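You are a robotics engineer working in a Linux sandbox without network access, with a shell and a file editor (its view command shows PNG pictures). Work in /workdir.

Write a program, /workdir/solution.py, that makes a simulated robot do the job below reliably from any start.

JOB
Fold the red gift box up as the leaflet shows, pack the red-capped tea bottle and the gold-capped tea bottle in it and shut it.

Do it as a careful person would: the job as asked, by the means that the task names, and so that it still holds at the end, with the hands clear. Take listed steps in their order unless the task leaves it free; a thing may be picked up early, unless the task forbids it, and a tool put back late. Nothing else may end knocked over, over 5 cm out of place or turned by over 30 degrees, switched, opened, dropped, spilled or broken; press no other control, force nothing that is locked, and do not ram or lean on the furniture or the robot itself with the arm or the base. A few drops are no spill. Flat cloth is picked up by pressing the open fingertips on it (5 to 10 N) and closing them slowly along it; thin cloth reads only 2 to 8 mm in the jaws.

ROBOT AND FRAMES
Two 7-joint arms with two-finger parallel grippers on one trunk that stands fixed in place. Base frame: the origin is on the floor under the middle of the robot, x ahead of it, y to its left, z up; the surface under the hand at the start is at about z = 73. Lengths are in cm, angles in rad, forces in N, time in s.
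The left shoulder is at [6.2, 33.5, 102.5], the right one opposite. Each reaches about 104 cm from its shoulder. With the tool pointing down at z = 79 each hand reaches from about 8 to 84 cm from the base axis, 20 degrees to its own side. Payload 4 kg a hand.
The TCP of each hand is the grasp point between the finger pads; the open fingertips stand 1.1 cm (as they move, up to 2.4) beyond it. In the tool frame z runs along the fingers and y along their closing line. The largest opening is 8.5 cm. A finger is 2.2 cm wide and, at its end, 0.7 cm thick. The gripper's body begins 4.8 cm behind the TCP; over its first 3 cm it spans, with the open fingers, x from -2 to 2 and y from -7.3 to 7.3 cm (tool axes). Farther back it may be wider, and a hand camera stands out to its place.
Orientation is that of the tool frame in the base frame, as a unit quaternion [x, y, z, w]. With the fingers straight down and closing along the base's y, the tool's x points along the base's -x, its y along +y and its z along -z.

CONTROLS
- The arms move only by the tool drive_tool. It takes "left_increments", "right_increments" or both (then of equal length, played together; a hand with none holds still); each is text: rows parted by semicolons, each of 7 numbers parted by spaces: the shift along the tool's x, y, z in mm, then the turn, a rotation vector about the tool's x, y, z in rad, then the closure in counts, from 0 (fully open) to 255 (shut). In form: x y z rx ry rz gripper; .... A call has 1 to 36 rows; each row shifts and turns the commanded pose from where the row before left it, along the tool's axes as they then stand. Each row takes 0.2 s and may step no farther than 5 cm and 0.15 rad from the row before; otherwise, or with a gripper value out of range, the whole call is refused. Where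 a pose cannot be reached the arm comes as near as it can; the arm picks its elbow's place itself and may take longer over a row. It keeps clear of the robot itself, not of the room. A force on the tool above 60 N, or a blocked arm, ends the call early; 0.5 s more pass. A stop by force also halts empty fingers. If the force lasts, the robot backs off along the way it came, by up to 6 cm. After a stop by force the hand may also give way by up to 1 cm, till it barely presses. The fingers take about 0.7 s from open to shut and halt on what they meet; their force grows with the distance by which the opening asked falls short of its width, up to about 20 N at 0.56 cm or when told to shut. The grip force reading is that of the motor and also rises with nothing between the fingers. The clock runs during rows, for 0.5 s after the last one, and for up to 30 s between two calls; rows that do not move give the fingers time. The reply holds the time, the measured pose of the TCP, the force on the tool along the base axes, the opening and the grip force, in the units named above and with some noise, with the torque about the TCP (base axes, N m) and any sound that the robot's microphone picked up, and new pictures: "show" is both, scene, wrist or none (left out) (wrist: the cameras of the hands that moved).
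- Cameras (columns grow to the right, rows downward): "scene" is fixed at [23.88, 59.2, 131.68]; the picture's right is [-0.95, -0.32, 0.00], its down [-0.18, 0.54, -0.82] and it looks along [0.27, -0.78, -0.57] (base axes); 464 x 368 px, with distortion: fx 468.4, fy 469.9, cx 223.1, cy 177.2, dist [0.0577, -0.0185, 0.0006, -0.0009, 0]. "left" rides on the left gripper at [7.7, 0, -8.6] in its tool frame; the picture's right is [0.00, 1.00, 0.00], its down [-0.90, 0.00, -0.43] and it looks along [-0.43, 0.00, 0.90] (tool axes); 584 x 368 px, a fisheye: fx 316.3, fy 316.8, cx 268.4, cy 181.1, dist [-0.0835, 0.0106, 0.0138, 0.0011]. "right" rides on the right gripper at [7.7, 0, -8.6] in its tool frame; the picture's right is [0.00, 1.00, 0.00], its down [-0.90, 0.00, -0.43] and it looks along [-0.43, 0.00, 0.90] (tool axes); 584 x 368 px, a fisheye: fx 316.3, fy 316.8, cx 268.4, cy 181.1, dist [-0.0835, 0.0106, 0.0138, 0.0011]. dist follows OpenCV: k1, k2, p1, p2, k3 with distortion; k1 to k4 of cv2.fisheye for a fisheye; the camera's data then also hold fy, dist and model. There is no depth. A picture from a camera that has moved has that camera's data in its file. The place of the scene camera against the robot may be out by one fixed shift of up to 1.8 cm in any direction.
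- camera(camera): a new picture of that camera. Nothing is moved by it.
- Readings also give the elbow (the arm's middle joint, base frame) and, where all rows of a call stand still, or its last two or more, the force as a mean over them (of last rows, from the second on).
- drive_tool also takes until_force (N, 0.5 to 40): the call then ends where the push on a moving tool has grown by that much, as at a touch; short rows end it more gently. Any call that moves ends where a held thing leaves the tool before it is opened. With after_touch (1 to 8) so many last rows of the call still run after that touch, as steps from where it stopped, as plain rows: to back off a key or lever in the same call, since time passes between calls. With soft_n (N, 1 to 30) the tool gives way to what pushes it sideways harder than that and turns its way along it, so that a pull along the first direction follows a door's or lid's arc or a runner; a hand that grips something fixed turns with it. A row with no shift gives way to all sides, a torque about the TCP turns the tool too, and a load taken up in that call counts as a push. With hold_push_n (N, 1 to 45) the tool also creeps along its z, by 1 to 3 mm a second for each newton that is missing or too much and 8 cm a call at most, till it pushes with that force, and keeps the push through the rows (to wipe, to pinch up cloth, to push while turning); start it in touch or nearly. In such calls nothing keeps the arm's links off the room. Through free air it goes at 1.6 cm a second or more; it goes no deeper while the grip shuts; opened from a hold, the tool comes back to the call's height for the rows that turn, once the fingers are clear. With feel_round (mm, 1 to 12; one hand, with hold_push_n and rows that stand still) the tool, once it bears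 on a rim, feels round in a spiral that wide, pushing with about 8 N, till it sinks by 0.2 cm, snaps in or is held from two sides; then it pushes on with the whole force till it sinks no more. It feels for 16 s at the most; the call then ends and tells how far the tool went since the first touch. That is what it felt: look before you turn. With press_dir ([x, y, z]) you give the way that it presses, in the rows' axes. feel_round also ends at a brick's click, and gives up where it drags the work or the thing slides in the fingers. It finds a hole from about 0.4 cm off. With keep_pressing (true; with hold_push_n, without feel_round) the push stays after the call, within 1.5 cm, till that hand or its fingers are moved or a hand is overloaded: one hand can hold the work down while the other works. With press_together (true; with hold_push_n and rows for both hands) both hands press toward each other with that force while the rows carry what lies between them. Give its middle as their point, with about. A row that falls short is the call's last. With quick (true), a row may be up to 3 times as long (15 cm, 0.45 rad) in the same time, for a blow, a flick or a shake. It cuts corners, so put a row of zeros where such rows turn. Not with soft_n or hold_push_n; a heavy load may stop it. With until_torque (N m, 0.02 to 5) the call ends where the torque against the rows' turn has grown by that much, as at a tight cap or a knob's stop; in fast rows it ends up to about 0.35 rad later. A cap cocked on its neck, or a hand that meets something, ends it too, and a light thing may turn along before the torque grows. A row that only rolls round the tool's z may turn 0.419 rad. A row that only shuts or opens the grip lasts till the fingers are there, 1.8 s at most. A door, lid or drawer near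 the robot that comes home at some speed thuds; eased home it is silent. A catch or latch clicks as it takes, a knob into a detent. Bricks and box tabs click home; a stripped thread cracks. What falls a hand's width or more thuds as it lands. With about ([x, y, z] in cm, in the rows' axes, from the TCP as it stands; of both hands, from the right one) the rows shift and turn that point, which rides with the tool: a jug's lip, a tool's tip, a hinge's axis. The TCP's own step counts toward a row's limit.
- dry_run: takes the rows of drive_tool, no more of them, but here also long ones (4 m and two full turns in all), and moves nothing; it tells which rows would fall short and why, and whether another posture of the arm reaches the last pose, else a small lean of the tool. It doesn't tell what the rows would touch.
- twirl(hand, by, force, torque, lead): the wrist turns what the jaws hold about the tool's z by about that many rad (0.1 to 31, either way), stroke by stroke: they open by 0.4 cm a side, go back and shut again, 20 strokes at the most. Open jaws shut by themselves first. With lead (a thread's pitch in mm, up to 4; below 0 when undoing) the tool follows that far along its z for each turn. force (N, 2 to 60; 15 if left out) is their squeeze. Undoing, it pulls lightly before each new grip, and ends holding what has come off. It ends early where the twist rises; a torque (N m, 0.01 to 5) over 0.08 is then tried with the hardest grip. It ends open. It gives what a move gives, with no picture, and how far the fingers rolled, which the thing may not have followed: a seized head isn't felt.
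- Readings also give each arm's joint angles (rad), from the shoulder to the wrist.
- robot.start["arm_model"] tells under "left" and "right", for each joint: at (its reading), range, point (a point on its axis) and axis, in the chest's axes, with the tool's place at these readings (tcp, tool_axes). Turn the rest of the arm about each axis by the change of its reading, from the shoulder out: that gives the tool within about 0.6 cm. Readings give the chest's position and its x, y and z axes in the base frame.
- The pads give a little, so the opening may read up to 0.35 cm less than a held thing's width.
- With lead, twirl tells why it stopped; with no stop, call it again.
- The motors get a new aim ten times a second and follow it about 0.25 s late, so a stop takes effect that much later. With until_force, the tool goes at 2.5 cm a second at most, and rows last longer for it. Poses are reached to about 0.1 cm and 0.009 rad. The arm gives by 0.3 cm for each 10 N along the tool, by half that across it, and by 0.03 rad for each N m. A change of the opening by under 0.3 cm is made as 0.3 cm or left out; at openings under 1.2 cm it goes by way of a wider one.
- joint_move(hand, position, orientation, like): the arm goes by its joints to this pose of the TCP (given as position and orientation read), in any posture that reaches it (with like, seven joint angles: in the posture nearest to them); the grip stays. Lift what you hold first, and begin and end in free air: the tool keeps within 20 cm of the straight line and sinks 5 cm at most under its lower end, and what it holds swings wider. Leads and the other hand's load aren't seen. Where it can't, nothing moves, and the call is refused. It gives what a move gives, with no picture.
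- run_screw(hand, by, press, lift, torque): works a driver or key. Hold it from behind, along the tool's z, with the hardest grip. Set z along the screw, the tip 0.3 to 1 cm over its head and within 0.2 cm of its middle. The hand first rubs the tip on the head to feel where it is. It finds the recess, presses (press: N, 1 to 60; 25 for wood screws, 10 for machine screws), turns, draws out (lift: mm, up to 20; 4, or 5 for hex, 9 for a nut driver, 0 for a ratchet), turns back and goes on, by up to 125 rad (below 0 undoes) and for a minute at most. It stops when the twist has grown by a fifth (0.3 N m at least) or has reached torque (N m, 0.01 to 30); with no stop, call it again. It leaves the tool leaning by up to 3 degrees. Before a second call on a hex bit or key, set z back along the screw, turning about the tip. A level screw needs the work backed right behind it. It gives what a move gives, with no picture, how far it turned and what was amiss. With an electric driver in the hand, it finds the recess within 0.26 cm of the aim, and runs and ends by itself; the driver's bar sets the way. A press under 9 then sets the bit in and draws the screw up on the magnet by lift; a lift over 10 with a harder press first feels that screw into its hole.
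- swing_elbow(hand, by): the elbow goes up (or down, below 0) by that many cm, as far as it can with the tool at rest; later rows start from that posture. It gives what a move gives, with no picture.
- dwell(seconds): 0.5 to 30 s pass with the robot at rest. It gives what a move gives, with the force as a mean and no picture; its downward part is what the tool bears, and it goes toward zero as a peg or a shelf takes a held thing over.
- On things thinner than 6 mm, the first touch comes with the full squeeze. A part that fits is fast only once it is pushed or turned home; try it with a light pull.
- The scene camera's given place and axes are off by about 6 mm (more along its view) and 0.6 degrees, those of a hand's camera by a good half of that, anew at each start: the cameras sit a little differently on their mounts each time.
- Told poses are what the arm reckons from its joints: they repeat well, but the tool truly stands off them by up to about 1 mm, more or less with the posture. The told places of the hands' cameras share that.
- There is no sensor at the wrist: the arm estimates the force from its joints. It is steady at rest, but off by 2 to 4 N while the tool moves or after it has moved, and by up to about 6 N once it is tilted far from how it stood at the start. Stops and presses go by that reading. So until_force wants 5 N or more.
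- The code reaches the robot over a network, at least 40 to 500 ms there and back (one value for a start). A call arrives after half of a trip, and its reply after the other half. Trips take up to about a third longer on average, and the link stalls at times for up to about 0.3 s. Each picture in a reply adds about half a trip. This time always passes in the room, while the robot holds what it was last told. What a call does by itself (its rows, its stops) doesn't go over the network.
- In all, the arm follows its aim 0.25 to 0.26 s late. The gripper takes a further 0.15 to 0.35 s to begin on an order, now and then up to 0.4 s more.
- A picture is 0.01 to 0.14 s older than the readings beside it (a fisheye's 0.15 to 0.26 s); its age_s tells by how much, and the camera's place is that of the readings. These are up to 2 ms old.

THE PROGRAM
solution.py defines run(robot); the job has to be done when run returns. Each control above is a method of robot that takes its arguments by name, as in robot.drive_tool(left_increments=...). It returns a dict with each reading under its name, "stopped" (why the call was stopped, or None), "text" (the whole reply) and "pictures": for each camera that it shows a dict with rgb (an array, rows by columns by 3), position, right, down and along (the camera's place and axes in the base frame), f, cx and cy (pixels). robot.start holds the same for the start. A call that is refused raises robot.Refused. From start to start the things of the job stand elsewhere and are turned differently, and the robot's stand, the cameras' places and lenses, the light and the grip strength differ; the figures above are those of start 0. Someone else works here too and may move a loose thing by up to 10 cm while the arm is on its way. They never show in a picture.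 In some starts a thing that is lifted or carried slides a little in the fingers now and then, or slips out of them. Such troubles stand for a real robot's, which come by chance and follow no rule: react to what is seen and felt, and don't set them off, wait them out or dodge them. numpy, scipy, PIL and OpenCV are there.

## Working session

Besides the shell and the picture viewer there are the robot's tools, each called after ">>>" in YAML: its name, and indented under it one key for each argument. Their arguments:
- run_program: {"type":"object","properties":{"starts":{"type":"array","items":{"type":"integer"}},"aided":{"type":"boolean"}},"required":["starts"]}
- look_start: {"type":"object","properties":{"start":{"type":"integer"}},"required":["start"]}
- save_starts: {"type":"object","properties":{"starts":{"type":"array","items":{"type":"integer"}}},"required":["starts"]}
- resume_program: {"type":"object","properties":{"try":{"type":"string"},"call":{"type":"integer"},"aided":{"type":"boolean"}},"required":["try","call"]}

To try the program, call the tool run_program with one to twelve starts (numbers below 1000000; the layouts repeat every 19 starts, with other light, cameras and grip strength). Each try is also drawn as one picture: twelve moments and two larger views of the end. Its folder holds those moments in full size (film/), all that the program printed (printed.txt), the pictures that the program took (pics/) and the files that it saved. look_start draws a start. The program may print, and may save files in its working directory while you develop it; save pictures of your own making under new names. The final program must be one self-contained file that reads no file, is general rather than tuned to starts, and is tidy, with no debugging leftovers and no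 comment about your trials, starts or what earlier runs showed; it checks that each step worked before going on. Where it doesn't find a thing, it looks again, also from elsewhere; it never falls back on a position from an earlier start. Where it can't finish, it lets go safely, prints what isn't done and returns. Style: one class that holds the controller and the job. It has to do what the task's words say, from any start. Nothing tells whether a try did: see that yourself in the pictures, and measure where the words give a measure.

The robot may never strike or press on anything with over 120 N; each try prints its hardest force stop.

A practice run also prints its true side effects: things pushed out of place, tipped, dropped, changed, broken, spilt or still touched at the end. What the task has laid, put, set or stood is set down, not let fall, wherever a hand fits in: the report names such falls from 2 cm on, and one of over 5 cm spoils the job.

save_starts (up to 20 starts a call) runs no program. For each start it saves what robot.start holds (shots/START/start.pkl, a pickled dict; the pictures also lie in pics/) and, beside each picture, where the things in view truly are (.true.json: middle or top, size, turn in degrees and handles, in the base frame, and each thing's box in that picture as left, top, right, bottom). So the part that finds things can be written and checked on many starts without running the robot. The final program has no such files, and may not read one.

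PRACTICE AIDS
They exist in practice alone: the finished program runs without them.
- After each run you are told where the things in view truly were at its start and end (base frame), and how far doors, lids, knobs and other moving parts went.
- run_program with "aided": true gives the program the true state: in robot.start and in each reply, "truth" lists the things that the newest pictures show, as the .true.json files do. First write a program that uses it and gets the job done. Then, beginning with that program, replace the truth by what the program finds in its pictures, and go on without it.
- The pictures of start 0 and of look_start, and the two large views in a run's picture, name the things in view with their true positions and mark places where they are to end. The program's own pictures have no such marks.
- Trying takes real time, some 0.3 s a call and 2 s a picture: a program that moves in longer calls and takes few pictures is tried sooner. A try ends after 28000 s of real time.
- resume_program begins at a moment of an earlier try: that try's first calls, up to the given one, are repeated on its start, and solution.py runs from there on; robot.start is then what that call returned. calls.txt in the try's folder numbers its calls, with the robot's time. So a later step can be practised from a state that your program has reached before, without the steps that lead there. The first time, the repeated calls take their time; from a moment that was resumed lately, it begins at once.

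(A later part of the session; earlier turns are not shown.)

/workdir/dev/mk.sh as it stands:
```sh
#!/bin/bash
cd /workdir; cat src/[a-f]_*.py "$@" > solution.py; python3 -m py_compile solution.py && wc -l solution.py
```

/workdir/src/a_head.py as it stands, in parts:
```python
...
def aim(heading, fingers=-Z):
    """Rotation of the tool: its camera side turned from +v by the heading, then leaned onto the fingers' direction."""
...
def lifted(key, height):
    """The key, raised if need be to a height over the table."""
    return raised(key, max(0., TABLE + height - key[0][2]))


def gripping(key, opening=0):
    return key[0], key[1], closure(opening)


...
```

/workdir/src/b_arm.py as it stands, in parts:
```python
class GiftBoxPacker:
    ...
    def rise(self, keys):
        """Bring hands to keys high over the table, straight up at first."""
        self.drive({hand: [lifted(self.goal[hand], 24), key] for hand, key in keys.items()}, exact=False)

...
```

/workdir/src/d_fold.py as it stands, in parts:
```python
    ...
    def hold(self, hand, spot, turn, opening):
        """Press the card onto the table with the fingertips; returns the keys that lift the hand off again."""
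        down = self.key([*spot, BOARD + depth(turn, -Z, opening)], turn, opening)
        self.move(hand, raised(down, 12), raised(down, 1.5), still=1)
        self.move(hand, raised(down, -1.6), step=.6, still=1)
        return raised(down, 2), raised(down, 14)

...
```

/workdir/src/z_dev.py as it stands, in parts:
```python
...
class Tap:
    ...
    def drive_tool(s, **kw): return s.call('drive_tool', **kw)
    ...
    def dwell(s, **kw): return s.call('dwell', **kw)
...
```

```bash
cd /workdir; sed -n 35,38p runs/055_start2/calls.txt | cut -c1-300; grep -h "out of reach" runs/0[45]*/log.txt | cut -c1-330 | sort | uniq | awk 'length>200' | head -8; c() { cut -c1-${1:-150}; }; for n in 7 9; do echo == $n; grep "prise:3[34][189]\|prise:34[12]\|crease:354" runs/055_start$n/log.txt | head -12 | c; done; echo == 11; grep -B12 -m1 "latch_wall" runs/055_start11/log.txt | c; echo == 5;  grep -B12 -m1 "latch_wall" runs/055_start5/log.txt | c
```

```text
35 88.9 s drive_tool
36 90.6 s drive_tool
37 94.2 s drive_tool
38 98.2 s drive_tool
== 7
[30 74s] prise:338 R(5.0 -14.0 -0.0) F(-0 -9 7) | @44.6,6.6,-88
[31 75s] prise:339 R(5.0 -13.9 0.2) F(-0 -8 -2) | fwall=2
[33 79s] prise:341 R(4.9 -13.9 -0.0) F(-0 -13 6) | 
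[34 85s] prise:342 R(4.9 -10.3 5.6) F(-1 -1 0) | @44.9,6.5,-87 fwall=0
[35 88s] crease:354 R(5.0 -3.4 4.3) F(-2 -2 0) | 
[49 121s] prise:338 R(5.0 -14.0 -0.0) F(-0 -11 5) | @45.2,6.4,-87
[50 123s] prise:339 R(5.0 -14.0 0.2) F(0 -9 -2) | fwall=2
[52 126s] prise:341 R(5.0 -13.8 -0.0) F(-1 -13 7) | @45.3,6.4,-86
[53 132s] prise:342 R(5.0 -10.7 5.5) F(-1 -5 2) | fwall=58
[54 136s] crease:354 R(4.9 -3.5 4.3) F(-2 -3 1) | fwall=132
[78 191s] prise:338 L(-4.4 33.3 0.3) F(-3 14 0) | @37.9,5.7,-88 tuck=3
[79 192s] prise:339 L(-4.4 33.3 0.7) F(-2 12 0) | tuck=8
== 9
[30 73s] prise:338 R(5.1 -13.9 -0.0) F(0 -8 7) | @43.2,0.7,-84
[31 75s] prise:339 R(5.1 -13.9 0.3) F(-0 -8 1) | fwall=3
[33 79s] prise:341 R(5.1 -13.6 -0.0) F(2 -8 6) | @43.5,0.7,-83
[34 84s] prise:342 R(5.0 -10.4 5.5) F(1 -1 1) | 
[35 88s] crease:354 R(5.0 -3.4 4.3) F(-2 -2 2) | 
[48 119s] prise:338 R(5.1 -14.1 -0.0) F(-0 -12 7) | @43.8,0.6,-83
[49 120s] prise:339 R(5.1 -13.9 0.2) F(0 -9 0) | @43.9,0.6,-82
[51 124s] prise:341 R(5.1 -13.9 -0.0) F(-1 -14 9) | 
[52 130s] prise:342 R(5.1 -10.6 5.5) F(-0 -8 4) | @44.1,0.6,-82 fwall=58
[53 134s] crease:354 R(5.0 -3.5 4.3) F(-1 -5 2) | fwall=131
[76 187s] prise:338 L(-4.3 33.4 0.2) F(-4 15 1) | @37.9,5.8,-89 tuck=2
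[77 189s] prise:339 L(-4.4 33.3 0.7) F(-4 14 0) | tuck=6
== 11
[219 598s] take:291 R(17.6 2.7 32.4) F(-0 -2 0) | 
[220 601s] roll_wall:589 R(10.7 0.5 7.2) F(-0 -3 -0) | Rout=46
[221 603s] roll_wall:591 R(7.2 -0.1 7.7) F(5 3 2) | @50.7,0.2,-89 Rbear=89 Rfear=89 Rin=65 Rout=82 Rtop=-4 Rwing=114
[222 605s] roll_wall:594 R(8.1 -0.1 6.5) F(7 2 1) o7.44 | @50.6,0.3,-90 Rin=105 Rout=72 Rtop=-10
[223 607s] roll_wall:594 R(8.1 0.1 5.8) F(5 3 3) o6.89 | Rin=116 Rtop=-9
[224 608s] roll_wall:594 R(8.1 0.1 5.3) F(5 2 3) o6.53 | Rin=121 Rtop=-5
[225 610s] roll_wall:594 R(8.0 0.1 5.0) F(-1 4 8) o6.48 J4=2.33 | 
[226 611s] roll_wall:594 R(8.1 0.1 4.8) F(-3 4 8) o6.48 | Lfear=87 Rin=118 Rtop=-1
[227 612s] roll_wall:594 R(8.2 0.2 4.6) F(-8 2 12) o6.48 | Rin=116 Rtop=1
[228 614s] roll_wall:595 R(8.4 0.2 4.4) F(-9 1 14) o6.48 | 
[229 616s] roll_wall:596 R(8.4 0.2 4.3) F(-7 -1 27) o6.53 | Rout=74
[230 617s] lock_right_end:629 L(-7.1 -0.2 10.3) F(-1 -2 1) o6.31 J7=3.00 | Lfear=86 Rwing=92
[231 618s] latch_wall:606 R(8.4 0.2 4.3) F(-7 -2 29) o6.60 | 
== 5
[220 592s] take:291 R(17.6 2.8 32.4) F(1 -1 0) | 
[221 595s] roll_wall:589 R(10.8 0.5 7.1) F(3 0 -1) | Rbear=88 Rout=44
[222 597s] roll_wall:591 R(6.9 -0.4 7.6) F(5 1 1) | Rout=86
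[223 599s] roll_wall:594 R(7.3 -0.2 6.2) F(3 -1 0) o6.08 | Rbear=90 Rfear=90 Rin=94
[224 601s] roll_wall:594 R(7.4 -0.2 5.4) F(3 0 1) o5.47 | Rin=105 Rout=90
[225 602s] roll_wall:594 R(7.7 0.0 4.7) F(2 -0 2) o4.53 | Rin=120 Rtop=6
[226 604s] roll_wall:594 R(8.0 0.2 4.2) F(2 0 2) o3.45 J4=2.35 | Rin=132 Rtop=8
[227 605s] roll_wall:594 R(8.4 0.4 3.9) F(-1 -0 3) o2.73 | Rin=141 Rtop=9
[228 607s] roll_wall:594 R(8.7 0.4 3.6) F(-1 -2 7) o2.00 | Rin=134 Rtop=28
[229 608s] roll_wall:595 R(9.0 0.4 3.3) F(-4 -3 10) o1.55 | Rin=130 Rtop=40
[230 610s] roll_wall:596 R(9.2 0.4 3.1) F(3 -7 20) o0.95 | Rin=124 Rtop=55
[231 612s] lock_right_end:629 L(-7.1 0.1 10.2) F(1 -5 2) o6.28 J7=3.00 | Lbear=86 Lfear=85 Rin=122 Rtop=58
[232 613s] latch_wall:606 R(9.3 0.5 2.3) F(2 -2 9) o1.85 | @50.7,-0.2,-90 Rtop=52 bwall=84 fwall=84
```

```bash
cd /workdir; grep -h "fold_lid_back:56[6-9]" runs/055_start{11,2,5,8}/log.txt | cut -c1-140; cat > /tmp/r.py <<'E'
def run(robot):
    def show(r): print(r['stopped'], np.round(r['right_position'], 2), r['clock'], [l for l in r['text'].split('\n') if not l.startswith(('left_', 'right_', 'chest'))])
    show(robot.drive_tool(right_increments='0 0 -40 0 0 0 0;' * 2 + '0 0 0 0 0 0 0'))
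    show(robot.drive_tool(right_increments='-30 0 0 0 0 0 0;' * 15 + '30 0 0 0 0 0 0;' * 14 + '30 0 0 0 0 0 0'))
    show(robot.drive_tool(right_increments='0 0 0 0 0 0 0'))
    show(robot.drive_tool(right_increments='50 0 0 0 0 0 0'))
    show(robot.drive_tool(right_increments='50 0 0 0 0 0 0'))
    show(robot.drive_tool(right_increments='-10 0 0 0 0 0 0;' * 25 + '0 0 0 0 0 0 0', left_increments='0 10 0 0 0 0 0;' * 25 + '0 0 0 0 0 0 0'))
    r = robot.drive_tool(right_increments='0 0 0 0 0 0 0', left_increments='0 0 0 0 0 0 0'); show(r); print(r['left_position'])
    show(robot.drive_tool(right_increments='50 0 0 0 0 0 0'))
E
dev/mk.sh /tmp/r.py
```

```text
[214 580s] fold_lid_back:566 R(-0.9 12.9 7.2) F(-1 -1 4) | @50.7,0.2,-90 Lfear=85 lid=-90
[215 586s] fold_lid_back:567 | 
[216 591s] fold_lid_back:568 R(14.0 -6.0 20.0) F(-1 -0 1) | Lbear=86 lid=-56
[229 635s] fold_lid_back:566 R(-1.0 12.8 7.2) F(1 -3 3) | @50.7,-0.1,-88 Lfear=82 lid=-92
[230 642s] fold_lid_back:567 | 
[231 647s] fold_lid_back:568 R(14.0 -6.0 20.0) F(0 0 -1) | Lbear=86 lid=-57
[215 574s] fold_lid_back:566 R(-1.0 12.8 7.2) F(1 -1 5) | @50.5,0.0,-90 lid=-92
[216 581s] fold_lid_back:567 | lid=-96
[217 587s] fold_lid_back:568 R(14.0 -5.9 19.9) F(1 0 1) | lid=-59
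[214 582s] fold_lid_back:566 R(-0.9 12.8 7.1) F(1 -2 3) | @50.7,-0.6,-88 Lfear=84 lid=-93
[215 589s] fold_lid_back:567 | 
[216 594s] fold_lid_back:568 R(13.9 -6.0 19.9) F(0 1 0) | lid=-58
831 solution.py
```

>>> run_program:
  starts: [0]

```text
start 0: the program ran to its end; ended at 12 s after 8 calls; force stops 0; side effects: none; picture: runs/056_start0/film.png
truly, at the start (base frame, cm): red gift box middle [31.9, -11.8, 73.1], turned -88.0 degrees; red-capped tea bottle middle [47.5, 17.4, 80.3], turned -165.0 degrees; red gift box inside top [32.3, -11.8, 73.3], turned -88.0 degrees; gold-capped tea bottle middle [58.3, -36.6, 80.3], turned 162.0 degrees; gold bottle cap middle [58.3, -36.6, 87.2], turned 162.0 degrees; red bottle cap middle [47.5, 17.4, 87.2], turned -165.0 degrees; red gift box left back ear middle [41.4, 0.9, 73.1], turned to 0.0 degrees (shut 90.0, open 0.0); red gift box right lid wing middle [52.4, -22.1, 73.1], turned to 0.0 degrees (shut 90.0, open 0.0); red gift box right back ear middle [42.3, -23.8, 73.1], turned to 0.0 degrees (shut 90.0, open 0.0); red gift box left lid wing middle [51.6, -0.1, 73.1], turned to 0.0 degrees (shut 90.0, open 0.0); red gift box right inner wall middle [32.7, -32.1, 73.1], turned to 0.0 degrees (shut 90.0, open 0.0); red gift box left inner wall middle [31.1, 8.5, 73.1], turned to 0.0 degrees (shut 90.0, open 0.0); red gift box left wall top middle [31.3, 4.9, 73.1], turned to 0.0 degrees (shut 90.0, open 0.0); red gift box left outer wall middle [31.4, 1.2, 73.1], turned to 0.0 degrees (shut 90.0, open 0.0); red gift box right wall top middle [32.5, -28.5, 73.1], turned to 0.0 degrees (shut 90.0, open 0.0); red gift box right outer wall middle [32.4, -24.8, 73.1], turned to 0.0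 degrees (shut 90.0, open 0.0)
truly, at the end (base frame, cm): red gift box middle [31.9, -11.8, 73.1], turned -88.0 degrees; red-capped tea bottle middle [47.5, 17.4, 80.3], turned -165.0 degrees; red gift box inside top [32.3, -11.8, 73.3], turned -88.0 degrees; gold-capped tea bottle middle [58.3, -36.6, 80.3], turned 162.0 degrees; red bottle cap middle [47.5, 17.4, 87.2], turned -165.0 degrees; gold bottle cap middle [58.3, -36.6, 87.2], turned 162.0 degrees; red gift box left inner wall middle [31.1, 8.5, 73.1], turned to 0.0 degrees (shut 90.0, open 0.0); red gift box left back ear middle [41.4, 0.9, 73.1], turned to 0.0 degrees (shut 90.0, open 0.0); red gift box left wall top middle [31.3, 4.9, 73.1], turned to 0.0 degrees (shut 90.0, open 0.0); red gift box left lid wing middle [51.6, -0.1, 73.1], turned to 0.0 degrees (shut 90.0, open 0.0); red gift box left outer wall middle [31.4, 1.2, 73.1], turned to 0.0 degrees (shut 90.0, open 0.0); red gift box right lid wing middle [52.4, -22.1, 73.1], turned to 0.0 degrees (shut 90.0, open 0.0); red gift box left front ear middle [21.5, 0.1, 73.1], turned to -0.0 degrees (shut 90.0, open 0.0); gift box leaflet middle [78.9, -8.4, 86.3], turned -88.0 degrees; red gift box back wall middle [42.0, -11.4, 73.1], turned to -0.0 degrees (shut 90.0, open 0.0); red gift box lid middle [51.8, -11.1, 73.1], turned to -0.0 degrees (shut 90.0, open 0.0)
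truly, parts that move: red gift box left back ear turns from 90 (shut) to 0 (open) degrees: 0 at the start, 0 to 0 on the way, 0 at the end; red gift box right lid wing turns from 90 (shut) to 0 (open) degrees: 0 at the start, 0 to 0 on the way, 0 at the end; red gift box right back ear turns from 90 (shut) to 0 (open) degrees: 0 at the start, 0 to 0 on the way, 0 at the end; red gift box left lid wing turns from 90 (shut) to 0 (open) degrees: 0 at the start, 0 to 0 on the way, 0 at the end; red gift box right inner wall turns from 90 (shut) to 0 (open) degrees: 0 at the start, 0 to 0 on the way, 0 at the end; red gift box left inner wall turns from 90 (shut) to 0 (open) degrees: 0 at the start, 0 to 0 on the way, 0 at the end; red gift box left wall top turns from 90 (shut) to 0 (open) degrees: 0 at the start, 0 to 0 on the way, 0 at the end; red gift box left outer wall turns from 90 (shut) to 0 (open) degrees: 0 at the start, 0 to 0 on the way, 0 at the end
None [ 50.28 -37.43 110.08] 1.2 ['clock: 1.2', "right joints allow a turn about the tool's z of: [0.873, -6.283]"]
None [ 68.32 -37.38 110.11] 3.6 ['clock: 3.6', 'right hand out of reach, approached as far as the arm can: row 7 (row 7: joint 6 at its end (1 is at the shoulder); short by 3.0 cm and 0.0 rad)', "right joints allow a turn about the tool's z of: [0.0, -6.109]"]
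None [ 68.32 -37.38 110.11] 4.5 ['clock: 4.5', "right joints allow a turn about the tool's z of: [0.0, -6.109]"]
None [ 63.34 -37.37 110.11] 6.0 ['clock: 6.0', "right joints allow a turn about the tool's z of: [0.349, -6.283]"]
None [ 58.23 -37.35 110.13] 7.0 ['clock: 7.0', "right joints allow a turn about the tool's z of: [0.349, -6.283]"]
None [ 68.28 -37.4  110.07] 9.9 ['clock: 9.9', 'right hand out of reach, approached as far as the arm can: row 11 (row 11: joint 6 at its end (1 is at the shoulder); short by 1.0 cm and 0.0 rad)', "left joints allow a turn about the tool's z of: [0.349, -6.109]", "right joints allow a turn about the tool's z of: [0.0, -6.109]"]
None [ 68.28 -37.37 110.11] 10.7 ['clock: 10.7', "left joints allow a turn about the tool's z of: [0.349, -6.109]", "right joints allow a turn about the tool's z of: [0.0, -6.109]"]
[45.27, 18.63, 104.67]
None [ 63.25 -37.4  110.17] 12.3 ['clock: 12.3', "right joints allow a turn about the tool's z of: [0.175, -6.283]"]
```

```bash
cd /workdir; grep -h -A28 "lock_left_end:63[67]" runs/055_start8/log.txt | cut -c1-130 | grep -v roll_wall | head -32; sed -n '/stand_in_box\|pick/,$p' runs/055_start8/log.txt | tail -78 | cut -c1-150
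```

```text
[287 764s] lock_left_end:636 R(9.3 -0.0 8.5) F(-1 1 1) | 
[288 766s] lock_left_end:637 R(9.2 -0.0 7.0) F(-1 -5 18) | 
[299 787s] latch_wall:606 L(-9.1 0.4 2.3) F(1 -5 10) o1.80 | Lin=118 Ltop=53
[300 788s] latch_wall:607 L(-9.3 0.4 2.3) F(0 -4 11) o1.03 | Lin=122 Ltop=56
[301 791s] latch_wall:609 L(-9.4 0.5 2.1) F(-1 -8 30) o0.96 | Lin=117 Ltop=63 fwall=88
[302 793s] latch_wall:609 L(-9.4 0.4 1.9) F(-0 -2 7) o1.00 | Lin=98 Ltop=82
   ! heard: click, click
   ! stopped in row 5 (left hand): the held thing left the tool; the commanded pose is now the measured one
[303 794s] latch_wall:609 L(-9.4 0.4 1.9) F(-2 -1 6) o1.00 | @50.8,-1.0,-87 Lin=97 Ltop=84
   ! stopped in row 1 (left hand): the held thing left the tool; the commanded pose is now the measured one
[304 795s] latch_wall:609 L(-9.3 0.5 1.9) F(-3 -9 38) o0.96 | Lin=94 Ltop=86
[305 799s] latch_wall:612 | Lin=92 Ltop=88
[306 800s] latch_wall:613 L(-9.3 0.5 1.9) F(0 -0 5) o1.00 | @50.8,-1.0,-87 t1
[307 802s] latch_wall:617 L(-9.3 0.5 2.8) F(1 1 0) o4.04 | @50.8,-1.1,-87
[308 803s] latch_wall:618 L(-9.4 -4.0 9.0) F(1 -1 0) o4.04 | 
[309 805s] latch_wall:619 L(-20.0 -4.1 18.0) F(1 0 0) o4.04 J5=-3.06 | bwall=89
[310 807s] lock_left_end:640 R(9.3 -0.1 19.0) F(-1 1 0) | 
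[311 810s] rise:247 L(-18.3 -3.5 31.4) F(-0 0 1) J5=-2.99 R(17.3 1.5 32.4) F(-2 1 -1) | 
[312 819s] straighten:254 L(-18.0 -3.3 31.6) F(0 0 0) | 
[313 820s] straighten:254 R(17.3 1.5 32.4) F(-2 2 0) | 
   ! heard: click, click
   ! stopped in row 5 (left hand): the held thing left the tool; the commanded pose is now the measured one
[303 794s] latch_wall:609 L(-9.4 0.4 1.9) F(-2 -1 6) o1.00 | @50.8,-1.0,-87 Lin=97 Ltop=84
   ! stopped in row 1 (left hand): the held thing left the tool; the commanded pose is now the measured one
[304 795s] latch_wall:609 L(-9.3 0.5 1.9) F(-3 -9 38) o0.96 | Lin=94 Ltop=86
[305 799s] latch_wall:612 | Lin=92 Ltop=88
[306 800s] latch_wall:613 L(-9.3 0.5 1.9) F(0 -0 5) o1.00 | @50.8,-1.0,-87 t1
[307 802s] latch_wall:617 L(-9.3 0.5 2.8) F(1 1 0) o4.04 | @50.8,-1.1,-87
[308 803s] latch_wall:618 L(-9.4 -4.0 9.0) F(1 -1 0) o4.04 | 
[309 805s] latch_wall:619 L(-20.0 -4.1 18.0) F(1 0 0) o4.04 J5=-3.06 | bwall=89
[310 807s] lock_left_end:640 R(9.3 -0.1 19.0) F(-1 1 0) | 
[311 810s] rise:247 L(-18.3 -3.5 31.4) F(-0 0 1) J5=-2.99 R(17.3 1.5 32.4) F(-2 1 -1) | 
[312 819s] straighten:254 L(-18.0 -3.3 31.6) F(0 0 0) | 
[313 820s] straighten:254 R(17.3 1.5 32.4) F(-2 2 0) | 
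[314 821s] take:291 L(-18.0 -3.3 31.6) F(0 1 0) R(17.3 1.5 32.4) F(-2 2 0) | 
[315 823s] pick:697 R(44.5 9.9 25.8) F(-0 0 1) | 
[316 825s] pick:701 R(44.4 10.0 13.8) F(-3 1 -0) | 
[317 827s] pick:702 R(44.5 10.1 12.6) F(-1 2 1) o3.92 | 
[318 833s] carry:713 R(5.0 0.6 13.6) F(-2 0 -3) o3.92 | gol@51.5,-6.1,81.3
[319 834s] carry:714 R(5.0 0.7 12.9) F(-0 -0 1) o3.92 | gol@51.5,-6.0,80.6
[320 835s] carry:718 R(5.0 0.6 13.2) F(-1 0 1) o6.00 | 
[321 836s] carry:719 R(5.0 0.6 22.1) F(-1 -1 -1) o6.00 | 
[322 838s] rise:247 L(-17.9 -3.6 31.6) F(-1 -1 0) R(17.4 1.8 32.4) F(-1 -0 1) | 
[323 839s] straighten:254 L(-17.9 -3.6 31.6) F(-1 -0 0) | 
[324 840s] straighten:254 R(17.4 1.8 32.3) F(-1 0 1) | 
[325 841s] take:291 L(-17.9 -3.6 31.6) F(-1 -0 0) R(17.4 1.8 32.3) F(-1 0 1) | 
[326 846s] lay_down:743 R(4.3 0.4 14.4) F(-3 1 1) o6.08 elb99 | 
[327 848s] lay_down:744 R(4.0 0.4 14.4) F(-3 1 1) o3.92 elb99 | 
[328 853s] lay_down:748 R(-6.8 3.3 2.2) F(-1 -1 -2) o3.92 | gol@54.0,-1.0,76.1 t90
[329 855s] lay_down:750 R(-6.8 3.3 2.3) F(-1 -1 -0) o4.60 | gol@53.8,-1.0,76.1 t90
[330 857s] lay_down:751 R(-6.7 -0.4 15.8) F(-2 -1 -0) o4.60 | 
[331 861s] rise:247 L(-17.9 -3.6 31.6) F(-0 1 1) R(17.3 1.9 32.4) F(-1 1 0) | 
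[332 861s] straighten:254 L(-17.9 -3.6 31.6) F(-0 1 1) | 
[333 865s] straighten:254 R(17.4 1.8 32.4) F(-1 1 3) | 
[334 866s] take:291 L(-17.9 -3.6 31.6) F(-0 1 1) R(17.4 1.8 32.4) F(-1 1 3) | 
[335 869s] pick:697 L(-45.5 14.6 25.9) F(2 2 0) | 
[336 870s] pick:701 L(-45.4 14.7 13.8) F(-0 -0 1) | 
[337 872s] pick:702 L(-45.5 14.8 12.6) F(-0 0 2) o3.92 | 
[338 880s] carry:713 L(5.0 -3.1 13.7) F(1 1 -2) o3.92 | red@47.7,-6.3,81.4 t1
[339 881s] carry:714 L(5.1 -3.1 13.0) F(0 1 0) o3.92 | red@47.7,-6.3,80.7 t1
[340 882s] carry:718 L(5.1 -3.1 13.4) F(0 2 2) o6.00 | red@47.6,-6.3,80.6
[341 883s] carry:719 L(5.0 -3.2 22.1) F(1 1 -1) o6.00 | 
[342 885s] rise:247 L(-17.9 -3.6 31.6) F(2 2 2) R(17.4 1.8 32.4) F(-1 2 0) | 
[343 887s] straighten:254 L(-17.9 -3.6 31.5) F(1 1 2) | 
[344 888s] straighten:254 R(17.4 1.8 32.4) F(-2 1 1) | 
[345 889s] take:291 L(-17.9 -3.6 31.5) F(1 1 2) R(17.4 1.8 32.4) F(-2 1 1) | 
[346 894s] lay_down:743 R(4.4 -3.2 14.4) F(-4 1 0) o6.00 elb99 | 
[347 895s] lay_down:744 R(3.9 -3.2 14.5) F(-3 -0 0) o3.96 elb99 | red@47.8,-6.2,80.7 t1
[348 900s] lay_down:748 R(-6.7 -2.9 2.2) F(-1 1 -2) o3.96 | red@48.0,-1.4,76.1 t90
[349 902s] lay_down:750 R(-6.7 -2.9 2.3) F(-1 0 1) o4.63 | gol@54.0,-1.0,76.1 t90 red@48.2,-1.3,76.1 t90
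[350 904s] lay_down:751 R(-6.7 0.7 15.7) F(0 1 1) o4.63 | 
[351 908s] rise:247 L(-17.9 -3.6 31.5) F(1 0 2) R(17.5 1.9 32.4) F(-1 2 0) | 
[352 909s] straighten:254 L(-17.9 -3.6 31.5) F(1 -0 2) | 
[353 911s] straighten:254 R(17.4 1.9 32.3) F(-2 -0 2) | 
[354 912s] take:291 L(-17.9 -3.6 31.5) F(1 -0 1) R(17.4 1.9 32.3) F(-2 -0 2) | 
[355 916s] approach:306 L(-10.1 -4.5 17.0) F(1 0 2) R(6.9 19.6 20.9) F(-1 -0 1) | 
[356 917s] shut_lid:664 L(-10.2 -4.5 8.5) F(2 -0 1) R(2.5 20.9 12.0) F(-1 0 1) | 
[357 919s] shut_lid:665 L(-10.1 -4.5 6.8) F(1 -1 12) | 
[358 924s] shut_lid:666 R(3.5 -0.6 15.6) F(-1 2 1) | @49.2,-1.8,-99 gol@52.3,-2.3,76.1 t90 lid=34 red@46.3,-1.4,76.1 t90 tuck=79
[359 925s] shut_lid:667 L(-10.2 -4.6 8.5) F(2 1 0) | Rtop=92
[360 926s] shut_lid:672 L(-14.0 -9.0 15.0) F(1 -0 -0) | bwall=91
[361 928s] shut_lid:673 L(-4.5 -10.2 14.5) F(1 0 0) J4=2.33 R(3.5 -2.2 13.9) F(-2 3 1) | lid=47
[362 931s] shut_lid:674 L(-4.5 -6.0 9.7) F(-2 -0 2) | tuck=115
[363 932s] shut_lid:676 L(-4.5 -5.9 9.5) F(-2 0 1) R(3.4 -2.5 13.5) F(-2 3 4) | lid=50 tuck=118
[364 934s] shut_lid:676 L(-4.5 -5.9 9.2) F(-1 -0 1) R(3.4 -2.9 12.9) F(-2 2 4) | lid=53 tuck=119
[365 935s] shut_lid:676 L(-4.5 -6.0 8.9) F(-1 -1 1) R(3.4 -3.2 12.4) F(-1 2 5) | lid=57 tuck=121
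[366 936s] shut_lid:676 L(-4.5 -6.2 8.9) F(-1 -1 0) R(3.4 -3.5 11.8) F(-2 4 4) | lid=60
[367 937s] shut_lid:676 L(-4.5 -6.5 8.9) F(0 -1 -0) R(3.4 -3.8 11.3) F(-2 3 4) | lid=64 tuck=117
[368 941s] shut_lid:677 L(-22.0 -10.0 26.0) F(3 0 1) | tuck=104
[369 943s] shut_lid:678 R(3.5 -4.6 8.1) F(0 0 0) | lid=82 tuck=96
[370 946s] shut_lid:681 R(3.4 -4.6 6.7) F(-2 -1 9) | lid=91 tuck=89
[371 951s] shut_lid:682 | 
[372 955s] shut_lid:683 R(3.5 -4.6 21.1) F(-0 -1 -1) | 
[373 957s] rise:247 L(-17.9 -3.6 31.5) F(1 -1 1) R(17.3 1.8 32.4) F(-1 1 -1) | 
[374 960s] straighten:254 L(-17.9 -3.6 31.6) F(1 -0 2) | 
[375 962s] straighten:254 R(17.4 1.8 32.3) F(-2 -0 1) | 
[376 962s] take:291 L(-17.9 -3.6 31.6) F(1 -0 2) R(17.4 1.8 32.3) F(-2 -0 1) | 
END 
```

```bash
cd /workdir; cat > /tmp/r.py <<'E'
def run(robot):
    s = resume(robot)
    def show(r): print(r['stopped'], np.round(r['left_position'], 2), np.round(r['left_contact_force'], 1), [l[:150] for l in r['text'].split('\n') if not l.startswith(('left', 'right_', 'chest', 'right j'))])
    s.rise({hand: gripping(lifted(key, 33)) for hand, key in s.goal.items()})
    s.hold('left', (0, 0), aim(0), 7); show(s.readings)
    show(robot.drive_tool(right_increments='-40 0 0 0 0 0 0;' * 15 + '30 0 0 0 0 0 0'))
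    show(robot.dwell(seconds=1))
    show(robot.drive_tool(left_increments='0 0 -40 0 0 0 45; 0 0 0 0 0 0 45'))
    print(s.goal['left'][0] + 4 * Z)
E
dev/mk.sh src/z_dev.py src/r.py /tmp/r.py
```

```text
921 solution.py
```

>>> run_program:
  starts: [0]
  aided: true

```text
start 0: the program ran to its end; ended at 17 s after 9 calls; force stops 0; side effects: none; picture: runs/057_start0/film.png
truly, at the start (base frame, cm): red gift box middle [31.9, -11.8, 73.1], turned -88.0 degrees; red-capped tea bottle middle [47.5, 17.4, 80.3], turned -165.0 degrees; red gift box inside top [32.3, -11.8, 73.3], turned -88.0 degrees; gold-capped tea bottle middle [58.3, -36.6, 80.3], turned 162.0 degrees; gold bottle cap middle [58.3, -36.6, 87.2], turned 162.0 degrees; red bottle cap middle [47.5, 17.4, 87.2], turned -165.0 degrees; red gift box left back ear middle [41.4, 0.9, 73.1], turned to 0.0 degrees (shut 90.0, open 0.0); red gift box right lid wing middle [52.4, -22.1, 73.1], turned to 0.0 degrees (shut 90.0, open 0.0); red gift box right back ear middle [42.3, -23.8, 73.1], turned to 0.0 degrees (shut 90.0, open 0.0); red gift box left lid wing middle [51.6, -0.1, 73.1], turned to 0.0 degrees (shut 90.0, open 0.0); red gift box right inner wall middle [32.7, -32.1, 73.1], turned to 0.0 degrees (shut 90.0, open 0.0); red gift box left inner wall middle [31.1, 8.5, 73.1], turned to 0.0 degrees (shut 90.0, open 0.0); red gift box left wall top middle [31.3, 4.9, 73.1], turned to 0.0 degrees (shut 90.0, open 0.0); red gift box left outer wall middle [31.4, 1.2, 73.1], turned to 0.0 degrees (shut 90.0, open 0.0); red gift box right wall top middle [32.5, -28.5, 73.1], turned to 0.0 degrees (shut 90.0, open 0.0); red gift box right outer wall middle [32.4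, -24.8, 73.1], turned to 0.0 degrees (shut 90.0, open 0.0)
truly, at the end (base frame, cm): red gift box middle [31.9, -11.8, 73.1], turned -88.0 degrees; red-capped tea bottle middle [47.5, 17.4, 80.3], turned -165.0 degrees; red gift box inside top [32.3, -11.8, 73.3], turned -88.0 degrees; gold-capped tea bottle middle [58.3, -36.6, 80.3], turned 162.0 degrees; red gift box front wall middle [21.9, -12.2, 73.2], turned to 0.0 degrees (shut 90.0, open 0.0); red gift box back wall middle [42.0, -11.4, 73.2], turned to 0.0 degrees (shut 90.0, open 0.0); red gift box right outer wall middle [32.4, -24.8, 73.2], turned to 0.0 degrees (shut 90.0, open 0.0); red gift box left outer wall middle [31.4, 1.2, 73.2], turned to 0.0 degrees (shut 90.0, open 0.0); red gift box right back ear middle [42.3, -23.8, 73.2], turned to 0.0 degrees (shut 90.0, open 0.0); red gift box right front ear middle [22.5, -24.5, 73.2], turned to 0.0 degrees (shut 90.0, open 0.0); red gift box left back ear middle [41.4, 0.9, 73.2], turned to 0.0 degrees (shut 90.0, open 0.0); red gift box left front ear middle [21.5, 0.1, 73.2], turned to 0.0 degrees (shut 90.0, open 0.0); red gift box right wall top middle [32.5, -28.5, 73.2], turned to -0.0 degrees (shut 90.0, open 0.0); red gift box left wall top middle [31.3, 4.9, 73.2], turned to -0.0 degrees (shut 90.0, open 0.0); red gift box lid middle [51.8, -11.1, 73.1], turned to -0.0 degrees (shut 90.0, open 0.0); red gift box right inner wall middle [32.7, -32.1, 73.2], turned to -0.0 degrees (shut 90.0, open 0.0)
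truly, parts that move: red gift box left back ear turns from 90 (shut) to 0 (open) degrees: 0 at the start, 0 to 0 on the way, 0 at the end; red gift box right lid wing turns from 90 (shut) to 0 (open) degrees: 0 at the start, 0 to 0 on the way, 0 at the end; red gift box right back ear turns from 90 (shut) to 0 (open) degrees: 0 at the start, 0 to 0 on the way, 0 at the end; red gift box left lid wing turns from 90 (shut) to 0 (open) degrees: 0 at the start, 0 to 0 on the way, 0 at the end; red gift box right inner wall turns from 90 (shut) to 0 (open) degrees: 0 at the start, 0 to 0 on the way, -0 at the end; red gift box left inner wall turns from 90 (shut) to 0 (open) degrees: 0 at the start, 0 to 0 on the way, 0 at the end; red gift box left wall top turns from 90 (shut) to 0 (open) degrees: 0 at the start, 0 to 0 on the way, -0 at the end; red gift box left outer wall turns from 90 (shut) to 0 (open) degrees: 0 at the start, 0 to 0 on the way, 0 at the end
None [ 31.87 -11.99  74.63] [-3.2  5.9 25.7] ['clock: 11.2']
None [ 31.88 -12.01  74.67] [-3.3  5.3 24.9] ['clock: 14.6', 'right hand out of reach, approached as far as the arm can: row 6 (row 6: joint 4, 6, 7 at its end (1 is at the shoulder); short by 3.2 cm and 0.0 rad)']
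None [ 31.88 -12.01  74.67] [-3.3  5.4 24.9] ['clock: 16.2']
stopped in row 2 (left hand): the held thing left the tool; the commanded pose is now the measured one [ 31.89 -11.81  77.26] [-0.1  0.3 -0.2] ['clock: 17.1', 'stopped in row 2 (left hand): the held thing left the tool; the commanded pose is now the measured one']
[ 31.9  -11.8   77.32]
```

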